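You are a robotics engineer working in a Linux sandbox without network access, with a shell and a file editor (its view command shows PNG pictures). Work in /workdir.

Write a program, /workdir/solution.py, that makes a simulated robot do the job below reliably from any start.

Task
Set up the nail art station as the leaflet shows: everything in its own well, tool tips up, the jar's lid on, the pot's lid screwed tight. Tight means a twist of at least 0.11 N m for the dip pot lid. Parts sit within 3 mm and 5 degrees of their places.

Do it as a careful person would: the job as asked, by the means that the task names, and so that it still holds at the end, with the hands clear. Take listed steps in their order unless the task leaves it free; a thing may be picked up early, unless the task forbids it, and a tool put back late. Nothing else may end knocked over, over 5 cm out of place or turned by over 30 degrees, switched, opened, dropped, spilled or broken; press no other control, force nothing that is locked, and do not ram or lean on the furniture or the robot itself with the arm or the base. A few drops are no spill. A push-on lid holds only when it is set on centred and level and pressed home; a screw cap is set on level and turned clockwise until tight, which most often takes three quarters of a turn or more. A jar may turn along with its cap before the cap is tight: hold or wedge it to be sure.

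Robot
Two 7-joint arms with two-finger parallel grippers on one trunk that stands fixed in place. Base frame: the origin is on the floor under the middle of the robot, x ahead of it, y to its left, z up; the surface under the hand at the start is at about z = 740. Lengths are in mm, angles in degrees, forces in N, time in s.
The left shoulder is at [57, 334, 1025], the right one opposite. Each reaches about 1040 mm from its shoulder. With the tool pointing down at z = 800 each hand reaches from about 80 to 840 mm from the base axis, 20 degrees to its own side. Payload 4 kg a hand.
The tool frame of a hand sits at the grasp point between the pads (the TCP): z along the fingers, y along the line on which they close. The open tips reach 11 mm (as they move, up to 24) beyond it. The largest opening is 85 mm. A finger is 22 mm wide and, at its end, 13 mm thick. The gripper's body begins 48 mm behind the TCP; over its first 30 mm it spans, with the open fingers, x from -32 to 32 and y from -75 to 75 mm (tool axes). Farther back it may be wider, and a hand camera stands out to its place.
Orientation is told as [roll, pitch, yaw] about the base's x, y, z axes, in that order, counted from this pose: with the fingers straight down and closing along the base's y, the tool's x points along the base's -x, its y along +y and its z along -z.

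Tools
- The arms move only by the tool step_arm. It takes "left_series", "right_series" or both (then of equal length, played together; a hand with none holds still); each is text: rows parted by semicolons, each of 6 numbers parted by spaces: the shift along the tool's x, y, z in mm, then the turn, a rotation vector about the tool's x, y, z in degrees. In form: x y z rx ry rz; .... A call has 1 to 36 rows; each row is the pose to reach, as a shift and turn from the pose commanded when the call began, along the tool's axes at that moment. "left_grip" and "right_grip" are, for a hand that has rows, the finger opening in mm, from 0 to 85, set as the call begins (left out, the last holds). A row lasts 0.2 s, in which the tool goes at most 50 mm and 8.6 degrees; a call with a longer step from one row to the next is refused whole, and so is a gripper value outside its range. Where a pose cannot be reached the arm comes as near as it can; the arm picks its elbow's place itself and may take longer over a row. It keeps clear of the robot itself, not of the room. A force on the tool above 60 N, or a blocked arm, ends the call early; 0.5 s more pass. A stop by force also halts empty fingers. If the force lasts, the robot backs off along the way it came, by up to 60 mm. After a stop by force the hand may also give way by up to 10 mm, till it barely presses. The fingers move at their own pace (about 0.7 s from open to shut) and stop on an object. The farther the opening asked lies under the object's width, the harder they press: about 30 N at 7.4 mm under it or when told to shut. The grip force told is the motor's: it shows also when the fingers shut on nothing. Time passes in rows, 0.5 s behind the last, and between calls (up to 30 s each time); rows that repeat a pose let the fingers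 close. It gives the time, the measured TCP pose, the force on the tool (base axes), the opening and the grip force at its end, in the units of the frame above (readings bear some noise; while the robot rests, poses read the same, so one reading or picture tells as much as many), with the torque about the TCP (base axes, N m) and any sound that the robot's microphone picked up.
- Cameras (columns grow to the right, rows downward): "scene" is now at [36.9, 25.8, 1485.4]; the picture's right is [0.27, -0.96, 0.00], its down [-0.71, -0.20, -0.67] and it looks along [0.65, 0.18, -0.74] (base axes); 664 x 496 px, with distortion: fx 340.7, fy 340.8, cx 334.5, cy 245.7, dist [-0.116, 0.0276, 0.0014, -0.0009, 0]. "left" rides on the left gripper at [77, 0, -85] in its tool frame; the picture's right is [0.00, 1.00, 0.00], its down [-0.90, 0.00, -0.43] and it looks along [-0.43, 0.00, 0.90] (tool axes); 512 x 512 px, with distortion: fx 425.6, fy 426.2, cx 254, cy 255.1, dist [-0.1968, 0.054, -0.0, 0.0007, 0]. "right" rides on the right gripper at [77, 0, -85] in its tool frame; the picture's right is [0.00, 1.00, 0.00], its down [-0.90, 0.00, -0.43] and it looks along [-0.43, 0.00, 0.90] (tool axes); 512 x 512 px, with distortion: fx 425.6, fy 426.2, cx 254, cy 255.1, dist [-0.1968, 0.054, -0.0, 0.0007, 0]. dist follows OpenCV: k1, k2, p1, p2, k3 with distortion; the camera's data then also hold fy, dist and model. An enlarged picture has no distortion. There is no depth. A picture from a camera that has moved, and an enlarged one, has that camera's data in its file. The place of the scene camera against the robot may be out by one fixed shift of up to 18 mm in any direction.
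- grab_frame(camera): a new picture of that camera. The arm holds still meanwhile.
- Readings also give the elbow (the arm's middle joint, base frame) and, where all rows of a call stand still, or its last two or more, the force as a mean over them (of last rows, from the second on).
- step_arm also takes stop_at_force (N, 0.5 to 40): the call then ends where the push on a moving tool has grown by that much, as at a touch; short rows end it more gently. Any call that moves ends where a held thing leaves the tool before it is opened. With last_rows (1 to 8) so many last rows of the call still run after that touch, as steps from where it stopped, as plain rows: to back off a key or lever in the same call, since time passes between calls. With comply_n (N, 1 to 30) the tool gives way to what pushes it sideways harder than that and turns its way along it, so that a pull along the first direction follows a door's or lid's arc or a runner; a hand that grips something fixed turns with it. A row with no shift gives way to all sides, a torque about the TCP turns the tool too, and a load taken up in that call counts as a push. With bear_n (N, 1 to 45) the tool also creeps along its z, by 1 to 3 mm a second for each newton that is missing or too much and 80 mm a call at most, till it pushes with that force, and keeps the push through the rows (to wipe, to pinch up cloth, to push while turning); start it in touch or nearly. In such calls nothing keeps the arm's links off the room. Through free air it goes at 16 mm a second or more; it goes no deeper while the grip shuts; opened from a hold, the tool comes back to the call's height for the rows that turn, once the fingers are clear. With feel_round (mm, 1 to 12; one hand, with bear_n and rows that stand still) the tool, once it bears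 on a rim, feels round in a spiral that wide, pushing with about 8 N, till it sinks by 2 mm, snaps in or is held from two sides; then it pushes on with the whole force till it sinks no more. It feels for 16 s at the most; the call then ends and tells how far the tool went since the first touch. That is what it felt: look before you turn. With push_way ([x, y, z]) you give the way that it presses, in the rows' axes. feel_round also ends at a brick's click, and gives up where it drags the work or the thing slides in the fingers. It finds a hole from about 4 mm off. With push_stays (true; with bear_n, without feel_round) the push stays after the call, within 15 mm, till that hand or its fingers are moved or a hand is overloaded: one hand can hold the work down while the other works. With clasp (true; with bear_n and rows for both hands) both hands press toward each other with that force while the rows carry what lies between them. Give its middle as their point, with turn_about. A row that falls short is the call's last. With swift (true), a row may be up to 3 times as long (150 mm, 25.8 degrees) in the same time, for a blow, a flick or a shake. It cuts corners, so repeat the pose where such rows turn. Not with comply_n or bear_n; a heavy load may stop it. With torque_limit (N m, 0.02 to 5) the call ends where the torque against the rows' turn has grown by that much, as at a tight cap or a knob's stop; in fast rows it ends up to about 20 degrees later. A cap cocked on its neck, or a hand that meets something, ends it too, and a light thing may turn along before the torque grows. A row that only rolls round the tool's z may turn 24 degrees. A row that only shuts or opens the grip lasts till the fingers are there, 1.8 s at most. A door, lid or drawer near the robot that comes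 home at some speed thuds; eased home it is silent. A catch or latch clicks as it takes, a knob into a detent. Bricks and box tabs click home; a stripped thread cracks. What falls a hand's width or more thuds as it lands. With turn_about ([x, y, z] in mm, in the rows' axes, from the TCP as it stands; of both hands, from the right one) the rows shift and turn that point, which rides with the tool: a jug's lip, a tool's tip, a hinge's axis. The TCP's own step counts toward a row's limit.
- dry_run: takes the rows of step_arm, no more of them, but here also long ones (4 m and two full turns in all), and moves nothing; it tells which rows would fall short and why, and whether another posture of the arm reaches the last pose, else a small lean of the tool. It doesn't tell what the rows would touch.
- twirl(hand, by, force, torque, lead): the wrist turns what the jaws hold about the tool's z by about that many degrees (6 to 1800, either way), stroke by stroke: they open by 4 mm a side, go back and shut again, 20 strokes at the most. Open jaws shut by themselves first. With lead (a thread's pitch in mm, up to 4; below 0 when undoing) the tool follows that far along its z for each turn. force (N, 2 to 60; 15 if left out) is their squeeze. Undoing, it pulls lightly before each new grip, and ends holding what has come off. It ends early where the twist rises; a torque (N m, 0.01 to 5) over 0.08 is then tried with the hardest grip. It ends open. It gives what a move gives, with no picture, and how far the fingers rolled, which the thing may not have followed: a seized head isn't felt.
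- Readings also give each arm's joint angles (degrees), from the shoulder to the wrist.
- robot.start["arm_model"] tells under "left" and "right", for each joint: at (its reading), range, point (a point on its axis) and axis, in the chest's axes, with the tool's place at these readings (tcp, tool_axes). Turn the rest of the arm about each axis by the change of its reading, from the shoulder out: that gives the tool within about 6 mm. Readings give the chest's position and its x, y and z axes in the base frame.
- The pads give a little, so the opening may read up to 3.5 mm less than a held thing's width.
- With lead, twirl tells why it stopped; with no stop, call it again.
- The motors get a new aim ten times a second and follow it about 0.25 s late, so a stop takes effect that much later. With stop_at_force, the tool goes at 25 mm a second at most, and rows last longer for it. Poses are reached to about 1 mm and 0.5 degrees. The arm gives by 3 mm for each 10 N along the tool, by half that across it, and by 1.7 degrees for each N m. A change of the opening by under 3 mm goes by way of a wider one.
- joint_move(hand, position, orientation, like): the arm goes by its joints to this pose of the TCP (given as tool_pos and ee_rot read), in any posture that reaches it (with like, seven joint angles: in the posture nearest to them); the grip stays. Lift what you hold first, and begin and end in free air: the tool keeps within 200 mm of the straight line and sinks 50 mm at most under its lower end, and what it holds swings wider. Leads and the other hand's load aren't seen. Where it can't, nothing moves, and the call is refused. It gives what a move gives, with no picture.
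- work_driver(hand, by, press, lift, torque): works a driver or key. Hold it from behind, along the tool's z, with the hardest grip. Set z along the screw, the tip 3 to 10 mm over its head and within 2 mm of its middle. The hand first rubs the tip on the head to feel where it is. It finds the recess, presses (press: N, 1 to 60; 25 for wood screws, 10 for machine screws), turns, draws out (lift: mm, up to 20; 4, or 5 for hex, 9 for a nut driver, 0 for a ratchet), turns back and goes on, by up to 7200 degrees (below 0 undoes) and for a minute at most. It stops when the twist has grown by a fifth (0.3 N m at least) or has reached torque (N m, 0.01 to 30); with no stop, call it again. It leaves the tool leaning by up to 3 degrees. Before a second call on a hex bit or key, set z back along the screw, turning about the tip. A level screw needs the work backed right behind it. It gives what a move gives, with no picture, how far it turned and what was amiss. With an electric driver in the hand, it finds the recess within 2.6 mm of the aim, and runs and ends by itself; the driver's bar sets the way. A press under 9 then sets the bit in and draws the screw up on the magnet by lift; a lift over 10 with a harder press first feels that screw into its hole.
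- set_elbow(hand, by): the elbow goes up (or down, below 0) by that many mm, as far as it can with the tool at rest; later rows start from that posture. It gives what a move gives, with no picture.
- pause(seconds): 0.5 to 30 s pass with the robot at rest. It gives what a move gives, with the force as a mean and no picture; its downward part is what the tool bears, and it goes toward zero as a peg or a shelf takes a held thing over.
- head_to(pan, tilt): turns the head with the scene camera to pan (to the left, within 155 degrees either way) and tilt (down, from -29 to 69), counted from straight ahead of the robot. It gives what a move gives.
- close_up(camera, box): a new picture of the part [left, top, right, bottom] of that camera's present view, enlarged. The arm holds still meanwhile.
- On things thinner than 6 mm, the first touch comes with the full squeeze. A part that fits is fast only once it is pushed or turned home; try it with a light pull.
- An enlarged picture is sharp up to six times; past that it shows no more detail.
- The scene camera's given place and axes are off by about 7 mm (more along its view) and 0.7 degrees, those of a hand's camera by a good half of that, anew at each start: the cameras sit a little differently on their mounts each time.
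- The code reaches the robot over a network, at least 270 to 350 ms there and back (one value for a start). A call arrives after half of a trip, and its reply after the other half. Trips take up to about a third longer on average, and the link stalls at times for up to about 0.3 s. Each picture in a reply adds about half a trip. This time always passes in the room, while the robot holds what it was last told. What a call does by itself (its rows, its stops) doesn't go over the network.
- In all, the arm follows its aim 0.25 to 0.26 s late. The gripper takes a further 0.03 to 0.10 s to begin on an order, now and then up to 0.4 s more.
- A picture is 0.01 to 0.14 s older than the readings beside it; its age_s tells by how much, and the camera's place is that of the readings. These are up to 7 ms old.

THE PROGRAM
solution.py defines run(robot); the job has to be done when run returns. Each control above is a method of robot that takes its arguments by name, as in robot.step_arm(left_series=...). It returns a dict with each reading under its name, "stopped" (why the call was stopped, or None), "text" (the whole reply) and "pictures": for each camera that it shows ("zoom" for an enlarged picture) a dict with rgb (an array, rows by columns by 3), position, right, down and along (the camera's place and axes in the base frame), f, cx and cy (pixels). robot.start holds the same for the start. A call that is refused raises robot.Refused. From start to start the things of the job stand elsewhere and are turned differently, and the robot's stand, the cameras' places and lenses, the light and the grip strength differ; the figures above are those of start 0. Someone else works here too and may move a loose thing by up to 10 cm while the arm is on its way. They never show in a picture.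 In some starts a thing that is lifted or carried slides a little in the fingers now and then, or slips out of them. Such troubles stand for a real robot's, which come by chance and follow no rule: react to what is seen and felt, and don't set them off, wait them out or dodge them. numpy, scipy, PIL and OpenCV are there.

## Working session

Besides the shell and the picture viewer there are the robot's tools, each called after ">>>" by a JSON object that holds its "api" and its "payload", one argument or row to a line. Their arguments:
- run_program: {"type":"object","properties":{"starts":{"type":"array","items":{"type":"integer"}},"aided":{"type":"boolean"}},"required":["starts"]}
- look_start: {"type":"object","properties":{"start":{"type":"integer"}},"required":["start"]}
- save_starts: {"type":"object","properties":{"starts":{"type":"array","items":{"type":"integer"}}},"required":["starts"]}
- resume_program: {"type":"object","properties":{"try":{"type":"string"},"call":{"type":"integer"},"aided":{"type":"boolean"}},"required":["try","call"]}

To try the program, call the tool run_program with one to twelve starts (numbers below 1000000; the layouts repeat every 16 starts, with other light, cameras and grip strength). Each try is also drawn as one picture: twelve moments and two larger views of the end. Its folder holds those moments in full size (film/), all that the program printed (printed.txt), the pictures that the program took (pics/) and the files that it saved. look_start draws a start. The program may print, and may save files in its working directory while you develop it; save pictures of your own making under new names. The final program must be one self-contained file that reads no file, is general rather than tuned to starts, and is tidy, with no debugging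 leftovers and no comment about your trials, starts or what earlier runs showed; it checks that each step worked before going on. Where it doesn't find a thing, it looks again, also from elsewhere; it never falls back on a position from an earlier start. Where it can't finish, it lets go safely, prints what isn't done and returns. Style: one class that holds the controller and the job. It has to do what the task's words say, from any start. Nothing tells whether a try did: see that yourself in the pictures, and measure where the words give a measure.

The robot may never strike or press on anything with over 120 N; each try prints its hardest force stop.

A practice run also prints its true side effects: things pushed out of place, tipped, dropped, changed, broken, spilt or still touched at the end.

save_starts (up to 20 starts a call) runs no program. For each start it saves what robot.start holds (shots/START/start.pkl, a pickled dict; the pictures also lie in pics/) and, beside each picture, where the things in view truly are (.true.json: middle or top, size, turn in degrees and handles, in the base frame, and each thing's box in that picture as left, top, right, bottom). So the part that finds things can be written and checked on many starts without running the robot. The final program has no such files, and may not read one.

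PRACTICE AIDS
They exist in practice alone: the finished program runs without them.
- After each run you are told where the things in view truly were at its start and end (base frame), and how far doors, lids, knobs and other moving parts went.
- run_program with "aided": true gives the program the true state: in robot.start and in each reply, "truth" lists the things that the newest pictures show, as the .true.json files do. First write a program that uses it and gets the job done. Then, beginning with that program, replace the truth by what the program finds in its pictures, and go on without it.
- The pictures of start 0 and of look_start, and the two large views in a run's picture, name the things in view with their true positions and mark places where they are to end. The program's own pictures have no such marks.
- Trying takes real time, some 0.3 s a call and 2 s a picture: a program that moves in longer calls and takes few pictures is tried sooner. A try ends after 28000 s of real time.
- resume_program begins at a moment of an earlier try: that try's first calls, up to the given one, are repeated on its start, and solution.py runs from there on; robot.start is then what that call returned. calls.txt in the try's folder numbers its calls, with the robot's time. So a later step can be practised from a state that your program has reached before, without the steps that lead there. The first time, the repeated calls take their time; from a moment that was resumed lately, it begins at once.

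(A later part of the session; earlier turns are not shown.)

>>> {"api": "save_starts", "payload": {
  "starts": [199,300,301,302,303,304,305,306,307,308,309,310,311,312,313,314,315,316,317,318]
}}

```text
shots/199: start.pkl, pics/000_scene.true.json, pics/000_right.true.json, pics/000_left.true.json
shots/300: start.pkl, pics/000_scene.true.json, pics/000_right.true.json, pics/000_left.true.json
shots/301: start.pkl, pics/000_scene.true.json, pics/000_right.true.json, pics/000_left.true.json
shots/302: start.pkl, pics/000_scene.true.json, pics/000_right.true.json, pics/000_left.true.json
shots/303: start.pkl, pics/000_scene.true.json, pics/000_right.true.json, pics/000_left.true.json
shots/304: start.pkl, pics/000_scene.true.json, pics/000_right.true.json, pics/000_left.true.json
shots/305: start.pkl, pics/000_scene.true.json, pics/000_right.true.json, pics/000_left.true.json
shots/306: start.pkl, pics/000_scene.true.json, pics/000_right.true.json, pics/000_left.true.json
shots/307: start.pkl, pics/000_scene.true.json, pics/000_right.true.json, pics/000_left.true.json
shots/308: start.pkl, pics/000_scene.true.json, pics/000_right.true.json, pics/000_left.true.json
shots/309: start.pkl, pics/000_scene.true.json, pics/000_right.true.json, pics/000_left.true.json
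shots/310: start.pkl, pics/000_scene.true.json, pics/000_right.true.json, pics/000_left.true.json
shots/311: start.pkl, pics/000_scene.true.json, pics/000_right.true.json, pics/000_left.true.json
shots/312: start.pkl, pics/000_scene.true.json, pics/000_right.true.json, pics/000_left.true.json
shots/313: start.pkl, pics/000_scene.true.json, pics/000_right.true.json, pics/000_left.true.json
shots/314: start.pkl, pics/000_scene.true.json, pics/000_right.true.json, pics/000_left.true.json
shots/315: start.pkl, pics/000_scene.true.json, pics/000_right.true.json, pics/000_left.true.json
shots/316: start.pkl, pics/000_scene.true.json, pics/000_right.true.json, pics/000_left.true.json
shots/317: start.pkl, pics/000_scene.true.json, pics/000_right.true.json, pics/000_left.true.json
shots/318: start.pkl, pics/000_scene.true.json, pics/000_right.true.json, pics/000_left.true.json
```

```bash
cd /workdir/dev; ls; wc -l p*.py; cat build.sh
```

```text
__pycache__
a.png
b.png
build.sh
cam0.py
clean.sh
drop.py
drops.py
ed.py
exp1.py
exp2.py
exp3.py
exp4.py
final_020.py
fitshape.py
lib0.py
lint.py
list.py
m0.png
m1.png
m2.png
m3.png
mont.py
obs.pkl
p1_model.py
p2_parts.py
p3_vision.py
p4_hand.py
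p5_robot.py
res.py
show.py
t1.py
t10.py
t11.py
t12.py
t13.py
t14.py
t15.py
t16.py
t17.py
t18.py
t19.py
t2.py
t20.py
t21.py
t22.py
t23.py
t24.py
t25.py
t26.py
t27.py
t28.py
t29.py
t3.py
t30.py
t31.py
t32.py
t33.py
t34.py
t35.py
t36.py
t37.py
t38.py
t39.py
t4.py
t40.py
t41.py
t42.py
t43.py
t5.py
t6.py
t7.py
t8.py
t9.py
tail.py
v.py
  153 p1_model.py
   73 p2_parts.py
  539 p3_vision.py
  107 p4_hand.py
 1016 p5_robot.py
 1888 total
#!/bin/bash
cd /workdir
cat dev/p1_model.py dev/p2_parts.py dev/p3_vision.py dev/p4_hand.py dev/p5_robot.py > solution.py
[ "$1" = final ] || cat dev/tail.py >> solution.py
[ -n "$1" -a "$1" != final ] && cat "$1" >> solution.py
python3 -c "import ast;ast.parse(open('/workdir/solution.py').read())"
```

```bash
cd /workdir/dev; cat p3_vision.py
```

```text
# ------------------------------------------------------------------------------------ vision

# Hue with its spread, saturation range, and brightness range counted in the desk's brightness.
COLOURS = {
    "wood": (26, 13, 0.30, 0.80, 0.7, 99), "beech": (36, 18, 0.00, 0.68, 1.3, 99),
    "teal": (166, 20, 0.28, 1.00, 0.0, 99), "purple": (282, 42, 0.17, 0.75, 0.0, 99),
    "pink": (333, 16, 0.22, 0.80, 0.8, 99), "orange": (25, 12, 0.72, 1.00, 0.6, 99),
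    "green": (128, 24, 0.38, 1.00, 0.0, 99), "brown": (14, 26, 0.30, 1.00, 0.0, 1.5),
    "cream": (40, 25, 0.00, 0.42, 1.3, 99), "white": (40, 180, 0.00, 0.28, 1.4, 99),
    "black": (40, 180, 0.00, 0.60, 0.0, 1.0), "red": (352, 14, 0.50, 1.00, 0.6, 99),
    "blue": (221, 16, 0.42, 1.00, 0.5, 99), "yellow": (52, 11, 0.36, 1.00, 1.0, 99),
    "steel": (40, 180, 0.00, 0.32, 1.2, 99), "paper": (50, 24, 0.06, 0.26, 0.85, 99),
    "desk": (40, 180, 0.00, 0.26, 0.0, 99),
}


def make_view(picture, pose, ground):
    """A picture with its lens and its camera's pose, balanced so that the desk at these spots is grey."""
    rgb = cv2.GaussianBlur(picture["rgb"].astype(np.float32), (0, 0), 0.7)
    view = SimpleNamespace(
        rgb=rgb, pose=pose, focal=np.array([picture["f"], picture.get("fy", picture["f"])]),
        centre=np.array([picture["cx"], picture["cy"]]), size=np.array(rgb.shape[1::-1]),
        lens=np.array(picture.get("dist", np.zeros(5))), likeness={}, blockers=[])
    pixels = project(view, ground)
    colours = sample(rgb, pixels[in_picture(view, pixels)])
    for colours, tint in ((colours, 0.45), (rgb.reshape(-1, 3), 0.27)):
        top = colours.max(1, initial=0)
        grey = colours[(top - colours.min(1, initial=255) < tint * top) & (top > 20) & (top < 215)]
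        if len(grey) > 15:
            break
    desk = np.median(grey, axis=0) if len(grey) else np.full(3, 70.0)
    gain = 1 + (desk.mean() / desk - 1) * ramp(rgb.max(2), 255, 215)[..., None]
    view.hsv, view.level = cv2.cvtColor((rgb * gain).astype(np.float32), cv2.COLOR_RGB2HSV), min(desk.mean(), 130)
    return view


def camera_pose(picture):
    pose = shift(*picture["position"])
    axes = np.stack([picture["right"], picture["down"], picture["along"]], 1)
    pose[:3, :3] = Rotation.from_matrix(axes).as_matrix()
    return pose


def project(view, points):
    """The pixels at which these points show."""
    local = (points - view.pose[:3, 3]) @ view.pose[:3, :3]
    depth = np.maximum(local[..., 2], 1.0)
    x, y = np.clip(local[..., 0] / depth, -2, 2), np.clip(local[..., 1] / depth, -2, 2)
    k1, k2, p1, p2, k3 = view.lens
    r = x * x + y * y
    gain = 1 + r * (k1 + r * (k2 + r * k3))
    bent = np.stack([x * gain + 2 * p1 * x * y + p2 * (r + 2 * x * x),
                     y * gain + 2 * p2 * x * y + p1 * (r + 2 * y * y)], -1)
    return bent * view.focal + view.centre


def pixels_per_mm(view, point):
    return view.focal[0] / max((point - view.pose[:3, 3]) @ view.pose[:3, 2], 50.0)


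def in_picture(view, pixels, margin=2.0):
    return ((pixels >= margin) & (pixels <= view.size - 1 - margin)).all(-1)


def sample(image, pixels):
    """The image at these pixels, and nought outside it."""
    flat = pixels.reshape(-1, 2).astype(np.float32)
    padded = np.vstack([flat, np.zeros((1024 - len(flat) % 1024, 2), np.float32)])
    values = cv2.remap(image, padded.reshape(-1, 1024, 2), None, cv2.INTER_LINEAR)
    return values.reshape(len(padded), -1)[:len(flat)].reshape(pixels.shape[:-1] + image.shape[2:])


def likeness(view, colour):
    """How much each pixel looks like the colour, from 0 to 1."""
    if colour not in view.likeness:
        hue, spread, pale, deep, dark, bright = COLOURS[colour]
        h, s, v = cv2.split(view.hsv)
        glare = ramp(v, 180, 215)       # bright colours pale and drift
        tint = ramp(abs(wrap(h - hue)) - 12 * glare, spread + 10, spread)
        shade = ramp(v / view.level, dark - 0.25, dark) * ramp(v / view.level, bright + 0.5, bright)
        depth = ramp(s, deep + 0.12, deep)
        if pale:
            depth *= ramp(s * (1 + 0.5 * glare), max(pale - 0.12, pale / 2), pale)
        else:
            tint = np.maximum(tint, ramp(s, 0.2, 0.1))
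        burnt = 0.6 * ramp(view.rgb.min(2), 205, 235) * (dark >= 0.8)       # light colours burn out to white
        view.likeness[colour] = np.maximum(tint * shade * depth, burnt).astype(np.float32)
    return view.likeness[colour]


def hidden(eye, points, blockers):
    """Which points lie behind or in one of the blockers: (solid, pose, added thickness)."""
    covered = np.zeros(len(points), bool)
    for body, pose, margin in blockers:
        back = inv(pose)
        start = apply(back, eye)
        rays = apply(back, points) - start
        nearest = np.clip(rays @ (body.middle - start) / (rays * rays).sum(1), 0, 1)
        near = norm(start + nearest[:, None] * rays - body.middle, axis=1) < body.reach + margin + 1
        if near.any():
            outside = body.planes[:, :3] @ start + body.planes[:, 3] - margin
            slope = rays[near] @ body.planes[:, :3].T
            crossing = -outside / np.where(abs(slope) < 1e-9, 1e-9, slope)
            enter = np.where(slope < 0, crossing, 0).max(1)
            leave = np.where(slope >= 0, crossing, 1).min(1)
            covered[near] |= np.maximum(enter, 0) < np.minimum(leave, 1)
    return covered


def outline(view, model, pose, blockers=()):
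    """Points on the edges that a part shows at this pose, with their normals in the picture."""
    eye = view.pose[:3, 3]
    loops = []
    for index, body in enumerate(model.solids):
        if body.colour is None:
            continue
        local = apply(inv(view.pose) @ pose, body.corners)
        flat = (local[:, :2] / np.maximum(local[:, 2:], 1.0)).astype(np.float32)
        order = cv2.convexHull(flat, clockwise=False, returnPoints=False).ravel()
        loops.append((index, body.corners[order]))
    loops += [(-1, rim) for rim in model.rims]
    pitch = max(model.radius, model.height / 2) ** 0.5 / 2.6
    points, tangents, owners = [], [], []
    for index, loop in loops:
        sides = np.roll(loop, -1, 0) - loop
        shares = np.maximum(norm(sides, axis=1) / pitch, 0.6)
        ends = np.cumsum(shares)
        marks = np.arange(0.5, ends[-1])
        which = np.searchsorted(ends, marks)
        points.append(loop[which] + sides[which] * (1 - (ends[which] - marks) / shares[which])[:, None])
        tangents.append(sides[which] / norm(sides[which], axis=1)[:, None])
        owners.append(np.full(len(marks), index))
    points, tangents, owners = np.vstack(points), np.vstack(tangents), np.concatenate(owners)
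    world = apply(pose, points)
    pixels = project(view, world)
    along = project(view, apply(pose, points + 0.1 * tangents)) - pixels
    normals = np.c_[along[:, 1], -along[:, 0]] / (norm(along, axis=1)[:, None] + 1e-9)
    facing = ~hidden(eye, world, [(body, pose, -0.25) for body in model.solids])
    shown = facing & ~hidden(eye, world, [*view.blockers, *blockers])
    return SimpleNamespace(points=points[shown], normals=normals[shown], owners=owners[shown],
                           whole=max(facing.sum(), 1))


def shown_share(view, model, pose, blockers):
    """How much of a part at this pose would show in the picture."""
    edges = outline(view, model, pose, blockers)
    return in_picture(view, project(view, apply(pose, edges.points))).sum() / edges.whole


def contrast(one, other):
    return norm(one - other, axis=-1) / ((one + other).mean(-1) + 40)


def scores(view, model, edges, world, inset):
    """For sets of edge points: how well the colours fit, and how much contrast the edges have."""
    pixels = project(view, world)
    inner, outer = pixels - inset * edges.normals, pixels + inset * edges.normals
    seen = in_picture(view, pixels, inset)
    change = ramp(contrast(sample(view.rgb, inner), sample(view.rgb, outer)), 0.02, 0.22) * seen
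    coloured, weight = 0.0, 1e-6
    for index, body in enumerate(model.solids):
        own = edges.owners == index
        if own.any():
            like = likeness(view, body.colour)
            fit = sample(like, inner[:, own]) * change[:, own]
            if body.colour != "black":
                fit *= 1 - 0.5 * sample(like, outer[:, own])
            share = (2.0 if index == 0 else 0.3 if body.colour == "black" else 1.0)
            coloured = coloured + share * fit.mean(1)
            weight += share
    return coloured / weight + np.zeros(len(world)), change.sum(1) / max(len(edges.points), 1)


def measure(view, edges, pose, reach):
    """The nearest clear edge in the picture across each edge point, within so many pixels."""
    pixels = project(view, apply(pose, edges.points))
    pitch = 0.5 if reach < 8 else 1.0
    offsets = np.arange(-reach - 3 * pitch, reach + 3.1 * pitch, pitch)
    line = pixels[:, None] + edges.normals[:, None] * offsets[:, None]
    profile = sample(view.rgb, line)
    slope = norm(profile[:, 4:] - profile[:, :-4], axis=-1)
    strength = contrast(profile[:, 4:], profile[:, :-4])[:, 1:-1]
    peak = (slope[:, 1:-1] >= slope[:, :-2]) & (slope[:, 1:-1] > slope[:, 2:])
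    merit = peak * np.minimum(strength, 0.5) * np.exp(-0.5 * (offsets[3:-3] / reach) ** 2)
    best, row = merit.argmax(1), np.arange(len(pixels))
    left, middle, right = (slope[row, best + k] for k in range(3))
    offset = offsets[3:-3][best] + pitch * 0.5 * (left - right) / (left - 2 * middle + right - 1e-6)
    weight = peak[row, best] * ramp(strength[row, best], 0.025, 0.14) * in_picture(view, line).all(1)
    offset = np.where(weight > 0, offset, 0.0)
    return SimpleNamespace(view=view, points=edges.points, normals=edges.normals, weight=weight,
                           pixels=pixels + edges.normals * offset[:, None], outer=edges.owners >= 0)


def misfit(marks, pose, swell):
    """By how many pixels the edges of a part at this pose, with its outline swollen, miss the measured ones."""
    pixels = project(marks.view, apply(pose, marks.points))
    return ((pixels - marks.pixels) * marks.normals).sum(1) + swell * marks.outer


def solve(residuals, weight, start, spread, scale, rounds=3):
    """Robust least squares, each unknown drawn to nought according to its spread."""
    unknowns = np.array(start, float)
    pull = 1 / np.asarray(spread, float) ** 2
    for _ in range(rounds):
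        error = residuals(unknowns)
        slopes = np.stack([residuals(unknowns + nudge) - error
                           for nudge in 0.01 * np.eye(len(unknowns))], 1) / 0.01
        weighted = slopes.T * (weight / (1 + (error / scale) ** 2) / (2 * scale) ** 2)
        unknowns -= np.linalg.solve(weighted @ slopes + np.diag(pull),
                                    weighted @ error + pull * unknowns)
    return unknowns


def refine(views, model, posed, spread, reach, blockers=()):
    """Fits a part's edges to the pictures from so many mm off.  posed(unknowns) gives its pose.

    One more unknown stands for how much thinner or thicker blur and shading make the part look.
    """
    unknowns = np.zeros(len(spread) + 1)
    pose = posed(unknowns[:-1])
    for share, least in ((1.0, 3.5), (0.7, 3.0), (0.45, 2.5), (0.25, 2.0), (0.1, 2.0)):
        shown = [(view, outline(view, model, pose, blockers)) for view in views]
        shown = [(view, edges) for view, edges in shown
                 if in_picture(view, project(view, apply(pose, edges.points))).sum() >= 12]
        if not shown:
            return SimpleNamespace(pose=pose, score=0.0, support=0.0)
        pixels = [max(share * reach * pixels_per_mm(view, pose[:3, 3]), least) for view, _ in shown]
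        marks = [measure(view, edges, pose, far) for (view, edges), far in zip(shown, pixels)]
        unknowns = solve(lambda u: np.concatenate([misfit(some, posed(u[:-1]), u[-1]) for some in marks]),
                         np.concatenate([some.weight for some in marks]), unknowns, [*spread, 0.2],
                         max(max(pixels) / 5, 0.45), rounds=2)
        pose = posed(unknowns[:-1])
    colour, support, share = np.transpose([grade(model, edges, some, pose, np.clip(unknowns[-1], -0.8, 0.8))
                                           for (_, edges), some in zip(shown, marks)])
    colour, support = (np.average(values, weights=share) for values in (colour, support))
    enough = ramp(share.max(), 0.08, 0.3)
    return SimpleNamespace(pose=pose, score=np.sqrt(support * colour) * enough, support=support * enough)


def grade(model, edges, marks, pose, swell):
    """How well a fit's colours and edges agree with the picture, and how much of it shows: 0 to 1."""
    view, world = marks.view, apply(pose, edges.points)
    seen = max(in_picture(view, project(view, world)).sum(), 1)
    scale = pixels_per_mm(view, world.mean(0))
    close = ramp(abs(misfit(marks, pose, swell)), max(1.6, 0.8 * scale), max(0.8, 0.4 * scale))
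    colour = scores(view, model, edges, world[None], max(1.8, 1.3 * scale))[0][0] * len(world) / seen
    return min(colour, 1.0), (marks.weight * close).sum() / seen, seen / min(edges.whole, 250)


def about_middle(model, pose, vector):
    """The pose shifted, and turned about the part's middle, along the axes of its frame of reference."""
    middle = apply(pose, [0, 0, model.height / 2])
    return shift(*middle) @ step(vector) @ shift(*-middle) @ pose


def refine_level(views, model, pose, blockers=(), reach=5.0, rise=0.01):
    """Fits a part that rests on something level, whose height is known to within rise."""
    swivel = 10 if model.square or abs(pose[2, 2]) < 0.99 else 0.01
    return refine(views, model, lambda u: about_middle(model, pose, [*u[:3], 0, 0, u[3]]),
                  [2 * reach, 2 * reach, rise, swivel], reach, blockers)


def polish(views, model, pose, blockers=(), reach=5.0, rise=0.01):
    """The best of several level fits that begin close together, since edges side by side can trap one."""
    fits = [refine_level(views, model, pose, blockers, reach, rise)]
    if fits[0].support < 0.85:
        fits += [refine_level(views, model, shift(*nudge) @ fits[0].pose, blockers, 2.5, rise)
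                 for nudge in ring(0, 3)[::8]]
    return max(fits, key=lambda fit: fit.score + fit.support)


def refine_freely(views, model, pose, blockers=(), reach=4.0, tilt=5.0):
    return refine(views, model, lambda u: about_middle(model, pose, u),
                  [2 * reach] * 3 + [tilt] * 3, reach, blockers)


def refine_leaning(views, model, pose, blockers):
    """Fits a tool that stands in a hole, in which it may lean about the hole's middle."""
    return refine(views, model, lambda u: pose @ shift(z=14) @ step([*u[:2], 0, *u[2:], 0]) @ shift(z=-14),
                  [0.6, 0.6, 2, 2], 4.0, blockers)


def probes(body, attitude):
    """A few points within a body in this attitude."""
    spokes = body.corners[::len(body.corners) // 7] - body.middle
    return apply(attitude, body.middle + np.vstack([0.4 * spokes, 0.88 * spokes]))


def ratings(view, model, attitude, spots, blockers=()):
    """How well a part in this attitude matches the picture at each of these spots, which lie close together."""
    edges = outline(view, model, shift(*spots.mean(0)) @ attitude, blockers)
    if len(edges.points) < 0.25 * edges.whole:
        return np.zeros(len(spots))
    thin = slice(None, None, max(len(edges.points) // int(1.5 * model.radius + 20), 1))
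    edges = SimpleNamespace(points=edges.points[thin], normals=edges.normals[thin], owners=edges.owners[thin])
    inset = max(2.5 * pixels_per_mm(view, spots.mean(0) + apply(attitude, model.solids[0].middle)), 2.0)
    colour, edge = scores(view, model, edges, spots[:, None] + apply(attitude, edges.points), inset)
    return colour * (0.5 + edge)


def distinct(guesses, keep):
    """So many of the best rated poses, leaving out those that are much like a better one."""
    chosen = []
    for _, pose in sorted(guesses, key=lambda guess: -guess[0]):
        gaps = (vector_of(inv(other) @ pose) for other in chosen)
        if len(chosen) < keep and all(norm(apart[:3]) > 12 or norm(apart[3:]) > 20 for apart in gaps):
            chosen.append(pose)
    return chosen


def search(view, model, attitudes, spots, blockers=(), keep=4):
    """The likeliest poses of a part, from these attitudes (poses over the origin) at these spots."""
    body, eye, guesses = model.solids[0], view.pose[:3, 3], []
    present = cv2.blur(likeness(view, body.colour), (5, 5))
    spots = spots[in_picture(view, project(view, spots), -60)]
    for attitude in attitudes:
        likely = spots[sample(present, project(view, spots[:, None] + probes(body, attitude))).mean(1) > 0.2]
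        tiles = np.round(likely[:, :2] / (0.3 * (eye[2] - DESK)))
        for tile in np.unique(tiles, axis=0):
            group = likely[(tiles == tile).all(1)]
            total = ratings(view, model, attitude, group)
            guesses += [(total[k], shift(*group[k]) @ attitude) for k in np.argsort(-total)[:6] if total[k] > 0]
    return [pose for pose in distinct(guesses, 3 * keep)
            if hidden(eye, apply(pose, body.corners[::5]), blockers).mean() <= 0.8][:keep]


def plan_of(views, colour, spots):
    """How much each spot shows the colour in any of the pictures."""
    return np.max([sample(likeness(view, colour), project(view, spots)) for view in views], axis=0)


def desk_spots(views, height):
    """Spots that have the desk's colour all round them."""
    spots = sheet(WORK_AREA, 5, height)
    plan = (cv2.blur(plan_of(views, "desk", spots), (5, 5)) > 0.7).astype(np.uint8)
    plan = cv2.dilate(np.pad(plan, 30), np.ones((21, 21)))
    plan = cv2.erode(plan, np.ones((31, 31)))[30:-30, 30:-30]
    return spots[::4, ::4][plan[::4, ::4] > 0]


def stencil(views, colour, spots, inner, outer, keep=3, yaws=range(0, 180, 4)):
    """Level poses at which a box of this colour shows within an outer box that lacks it.

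    The spots are a square grid; a box is given by its least and greatest x and y.
    """
    plan = plan_of(views, colour, spots)
    pitch = spots[1, 0, 0] - spots[0, 0, 0]
    half = int(norm(np.abs(outer).reshape(2, 2).max(1)) / pitch) + 1
    offsets = np.moveaxis(np.mgrid[-half:half + 1, -half:half + 1], 0, -1) * pitch
    best, turns = np.zeros(plan.shape), np.zeros(plan.shape)
    for yaw in yaws:
        x, y = np.moveaxis(offsets @ turn(z=yaw)[:2, :2], -1, 0)
        inside, around = (ramp(np.min([x - a, b - x, y - c, d - y], axis=0), -pitch / 2, pitch / 2)
                          for a, b, c, d in (inner, outer))
        kernel = inside / inside.sum() - (around - inside) / (around - inside).sum()
        answer = cv2.filter2D(plan, -1, kernel.astype(np.float32), borderType=cv2.BORDER_CONSTANT)
        best, turns = np.maximum(best, answer), np.where(answer > best, yaw, turns)
    poses = []
    while len(poses) < keep and best.max() > 0.15:
        cell = np.unravel_index(best.argmax(), best.shape)
        poses.append(shift(*spots[cell]) @ turn(z=turns[cell]))
        best[norm(spots - spots[cell], axis=-1) < 0.4 * (inner[1] - inner[0])] = 0
    return poses


def around(point, reach):
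    return point[0] - reach, point[0] + reach, point[1] - reach, point[1] + reach


def sheet(area, pitch, height):
    """A square grid of spots over an area, which is given by its least and greatest x and y."""
    lines = np.arange(*area[:2], pitch), np.arange(*area[2:], pitch), [height]
    return np.stack(np.meshgrid(*lines, indexing="ij"), -1)[:, :, 0].astype(float)


def girth(model):
    return model.holds[0][1]


def lying(model, pose):
    """A part on its side along the pose's x, the middle of its main body over the pose's origin."""
    return pose @ shift(-model.solids[0].middle[2], 0, girth(model) / 2) @ turn(y=90) @ turn(z=90)


def find_upright(views, model, area, height, blockers):
    """Fits of a part that stands at this height in the area."""
    attitudes = [turn(z=yaw) for yaw in ((0, 30, 60) if model.square else (0,))]
    spots = sheet(area, 3.5, height).reshape(-1, 3)
    return [refine_level(views, model, pose, blockers)
            for view in views for pose in search(view, model, attitudes, spots, blockers)]


def find_lying(views, model, area, height, blockers):
    """Fits of a part that lies on its side at about this height in the area."""
    box = np.array([-1, 1, 0, 0]) * model.solids[0].middle[2] + np.array([0, 0, -1, 1]) * girth(model) / 2
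    spots = sheet(area, 2.0, height + girth(model) / 2)
    poses = stencil(views, model.solids[0].colour, spots, box, box + [-10, 10, -7, 7], keep=4)
    return [refine_level(views, model, lying(model, pose @ shift(z=-girth(model) / 2) @ turn(z=yaw)),
                         blockers, reach=6.0) for pose in poses for yaw in (0, 180)]


def patches(views, model, area, floor, blockers):
    """Up to three clouds of spots at which the pictures agree on a patch of a part's colour and size."""
    spots = np.vstack([sheet(area, 4, floor + height).reshape(-1, 3) for height in range(4, 112, 4)])
    merits = []
    for view in views:
        like, size = likeness(view, model.solids[0].colour), girth(model) * pixels_per_mm(view, spots.mean(0))
        patch = cv2.GaussianBlur(like, (0, 0), size / 5) - cv2.GaussianBlur(like, (0, 0), 0.8 * size)
        merits.append(sample(patch, project(view, spots)))
    likely = np.sort(merits, axis=0)[-2] > 0.06
    spots, merits = spots[likely], np.array(merits)[:, likely]
    shown = np.array([in_picture(view, project(view, spots))
                      & ~hidden(view.pose[:3, 3], spots, [*view.blockers, *blockers]) for view in views])
    merit = (np.sqrt(merits.clip(0)) * shown).sum(0) / (shown.sum(0) + 0.5) * (shown.sum(0) > 1)
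    clouds = []
    while len(clouds) < 3 and merit.max(initial=0) > 0.15:
        apart = norm(spots - spots[merit.argmax()], axis=1)
        near = apart < model.solids[0].reach
        clouds.append(spots[np.argsort(-merit * near)[:min((merit * near > 0.6 * merit.max()).sum(), 900)]])
        merit[near] = 0
    return clouds


def all_attitudes(model):
    """Attitudes spread over all the ways that a part may point, with its main body's middle at the origin."""
    middle = model.solids[0].middle
    pitch = np.clip(600 / (model.height - middle[2]), 8, 15)
    return [turn(z=azimuth) @ turn(y=tilt) @ turn(z=spin) @ shift(*-middle)
            for tilt in np.linspace(0, 180, 2 * round(90 / pitch) + 1)
            for azimuth in np.linspace(0, 360, int(360 / pitch * np.sin(np.radians(tilt))) + 1, endpoint=False)
            for spin in ((30, 60, 90) if model.square else (90,))]


def find_anyhow(views, model, cloud, organiser, blockers):
    """Fits of a part in any attitude, with the middle of its main body in this cloud of spots."""
    body, guesses, centre = model.solids[0], [], cloud.mean(0)
    present = [cv2.blur(likeness(view, body.colour), (5, 5)) for view in views]
    blockers = [blocker for blocker in blockers
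                if norm(apply(blocker[1], blocker[0].middle) - centre) < blocker[0].reach + 110]
    for attitude in all_attitudes(model):
        spots = cloud[sunk(organiser, cloud[:, None] + apply(attitude, body.corners[::6])) < 3]
        points = spots[:, None] + probes(body, attitude)
        merit = np.mean([sample(image, project(view, points)).mean(1) for view, image in zip(views, present)], axis=0)
        if (merit > 0.2).any():
            spots = spots[np.argsort(-merit)[:80]]
            guesses.append((merit.max(), attitude, spots))
    rated = []
    for _, attitude, spots in sorted(guesses, key=lambda guess: -guess[0])[:600]:
        total = sum(ratings(view, model, attitude, spots, blockers) for view in views)
        rated.append((total.max(), shift(*spots[total.argmax()]) @ attitude))
    return [refine_freely(views, model, pose, blockers, reach=6, tilt=10) for pose in distinct(rated, 6)]


def end_over_end(model, pose):
    middle = model.solids[0].middle
    return pose @ shift(*middle) @ turn(x=180) @ shift(*-middle)


def right_way_up(views, model, fit, blockers):
    """This fit or the one end over end, whichever has the part's mouth where the pictures show one."""
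    if model.mouth is None:
        return fit
    mouth = SimpleNamespace(**{**vars(model), "rims": [model.mouth]})
    turned = refine_freely(views, model, end_over_end(model, fit.pose), blockers, reach=2)

    def evidence(fit):
        shown = []
        for view in views:
            edges = outline(view, mouth, fit.pose, blockers)
            marks = measure(view, edges, fit.pose, 2.0)
            shown += list((marks.weight * (abs(misfit(marks, fit.pose, 0)) < 1.2))[edges.owners < 0])
        return (sum(shown) + 8) / (len(shown) + 20)

    chosen = max(fit, turned, key=evidence) if turned.score > fit.score - 0.2 else fit
    return SimpleNamespace(pose=chosen.pose, score=max(fit.score, chosen.score), support=chosen.support)


def best_of(fits):
    return max(fits, key=lambda fit: fit.score, default=SimpleNamespace(pose=None, score=0.0, support=0.0))


def surest(fits):
    """The fit whose edges agree best with the pictures, whatever its colours."""
    return max(fits, key=lambda fit: fit.support)


def dots_turn(view, pose):
    """How far the saucer's orange and blue dots are turned from where this pose has them, or None."""
    floor = grid(15, 0.4) + [0, 0, 5.5]
    red, _, blue = sample(view.rgb, project(view, apply(pose, floor))).T
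    warmth = (red - blue) / (red + blue + 10)
    dots = []
    for tint in (warmth - np.median(warmth), np.median(warmth) - warmth):
        core = np.argsort(-tint)[:30]
        near = norm(floor - np.median(floor[core], axis=0), axis=1) < 5
        weights = near * ramp(tint / (tint[core[20]] + 1e-6), 0.3, 0.6) + 1e-9
        dots.append(np.average(floor, axis=0, weights=weights))
    if abs(norm(dots[1] - dots[0]) - 17) > 2:
        return None
    return bearing(dots[1] - dots[0]) + 31.5


def foot_turn(view, pose):
    """How far a square bottle is turned from this pose, by the slant of its near lower edge; 0 if that is hidden."""
    eye = apply(inv(pose), view.pose[:3, 3])
    across = np.linspace(-8, 8, 25)
    edge = np.c_[(15 ** 4.1 - abs(across) ** 4.1) ** (1 / 4.1), across, 0 * across]
    band = apply(turn(z=bearing(eye) - wrap(bearing(eye), 90)), edge) + np.arange(-3, 8, 0.5)[:, None, None] * UP
    if not 12 < angle_between(eye, UP) < 65 or hidden(view.pose[:3, 3], apply(pose, band[-1]), view.blockers).any():
        return 0.0

    def sharpness(by):
        return norm(np.diff(sample(view.rgb, project(view, apply(pose @ turn(z=by), band))).mean(1), axis=0))

    return max(np.arange(-12, 12.1, 0.5), key=sharpness)


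def bristles_turn(view, pose):
    """How far the flat brush is turned from this pose, by its bristles in an enlarged picture; 0 if unclear."""
    spots, guesses = grid(4, 0.2), []
    for turned in (pose @ turn(z=by) for by in range(0, 180, 5)):
        edges = outline(view, BRISTLES, turned)
        pixels = project(view, spots[:, None] + apply(turned, edges.points))
        inner, outer = (sample(view.rgb, pixels + out * edges.normals) for out in (-2.5, 2.5))
        merit = np.minimum(contrast(inner, outer), 0.1).mean(1)
        guesses.append((merit.max(), shift(*spots[merit.argmax()]) @ turned))
    rough, = distinct(guesses, keep=1)
    fit = refine([view], BRISTLES, lambda u: rough @ step([*u[:2], 0, 0, 0, u[2]]), [3, 3, 20], reach=0.7)
    return bearing((inv(pose) @ fit.pose)[:, 0]) if fit.support > 0.35 else 0.0


def slit_turn(view, pose):
    """By how much (0 or 90) the slit in the pot's sponge, which runs along its labels, is turned, or None."""
    sponge = grid(11, 0.5) + [0, 0, 63]
    red = sample(view.rgb, project(view, apply(pose, sponge)))[:, 0]
    along, across, _ = sponge[np.argsort(red)[:60]].var(0)
    return 0 if along > 4 * across else 90 if across > 4 * along else None
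```

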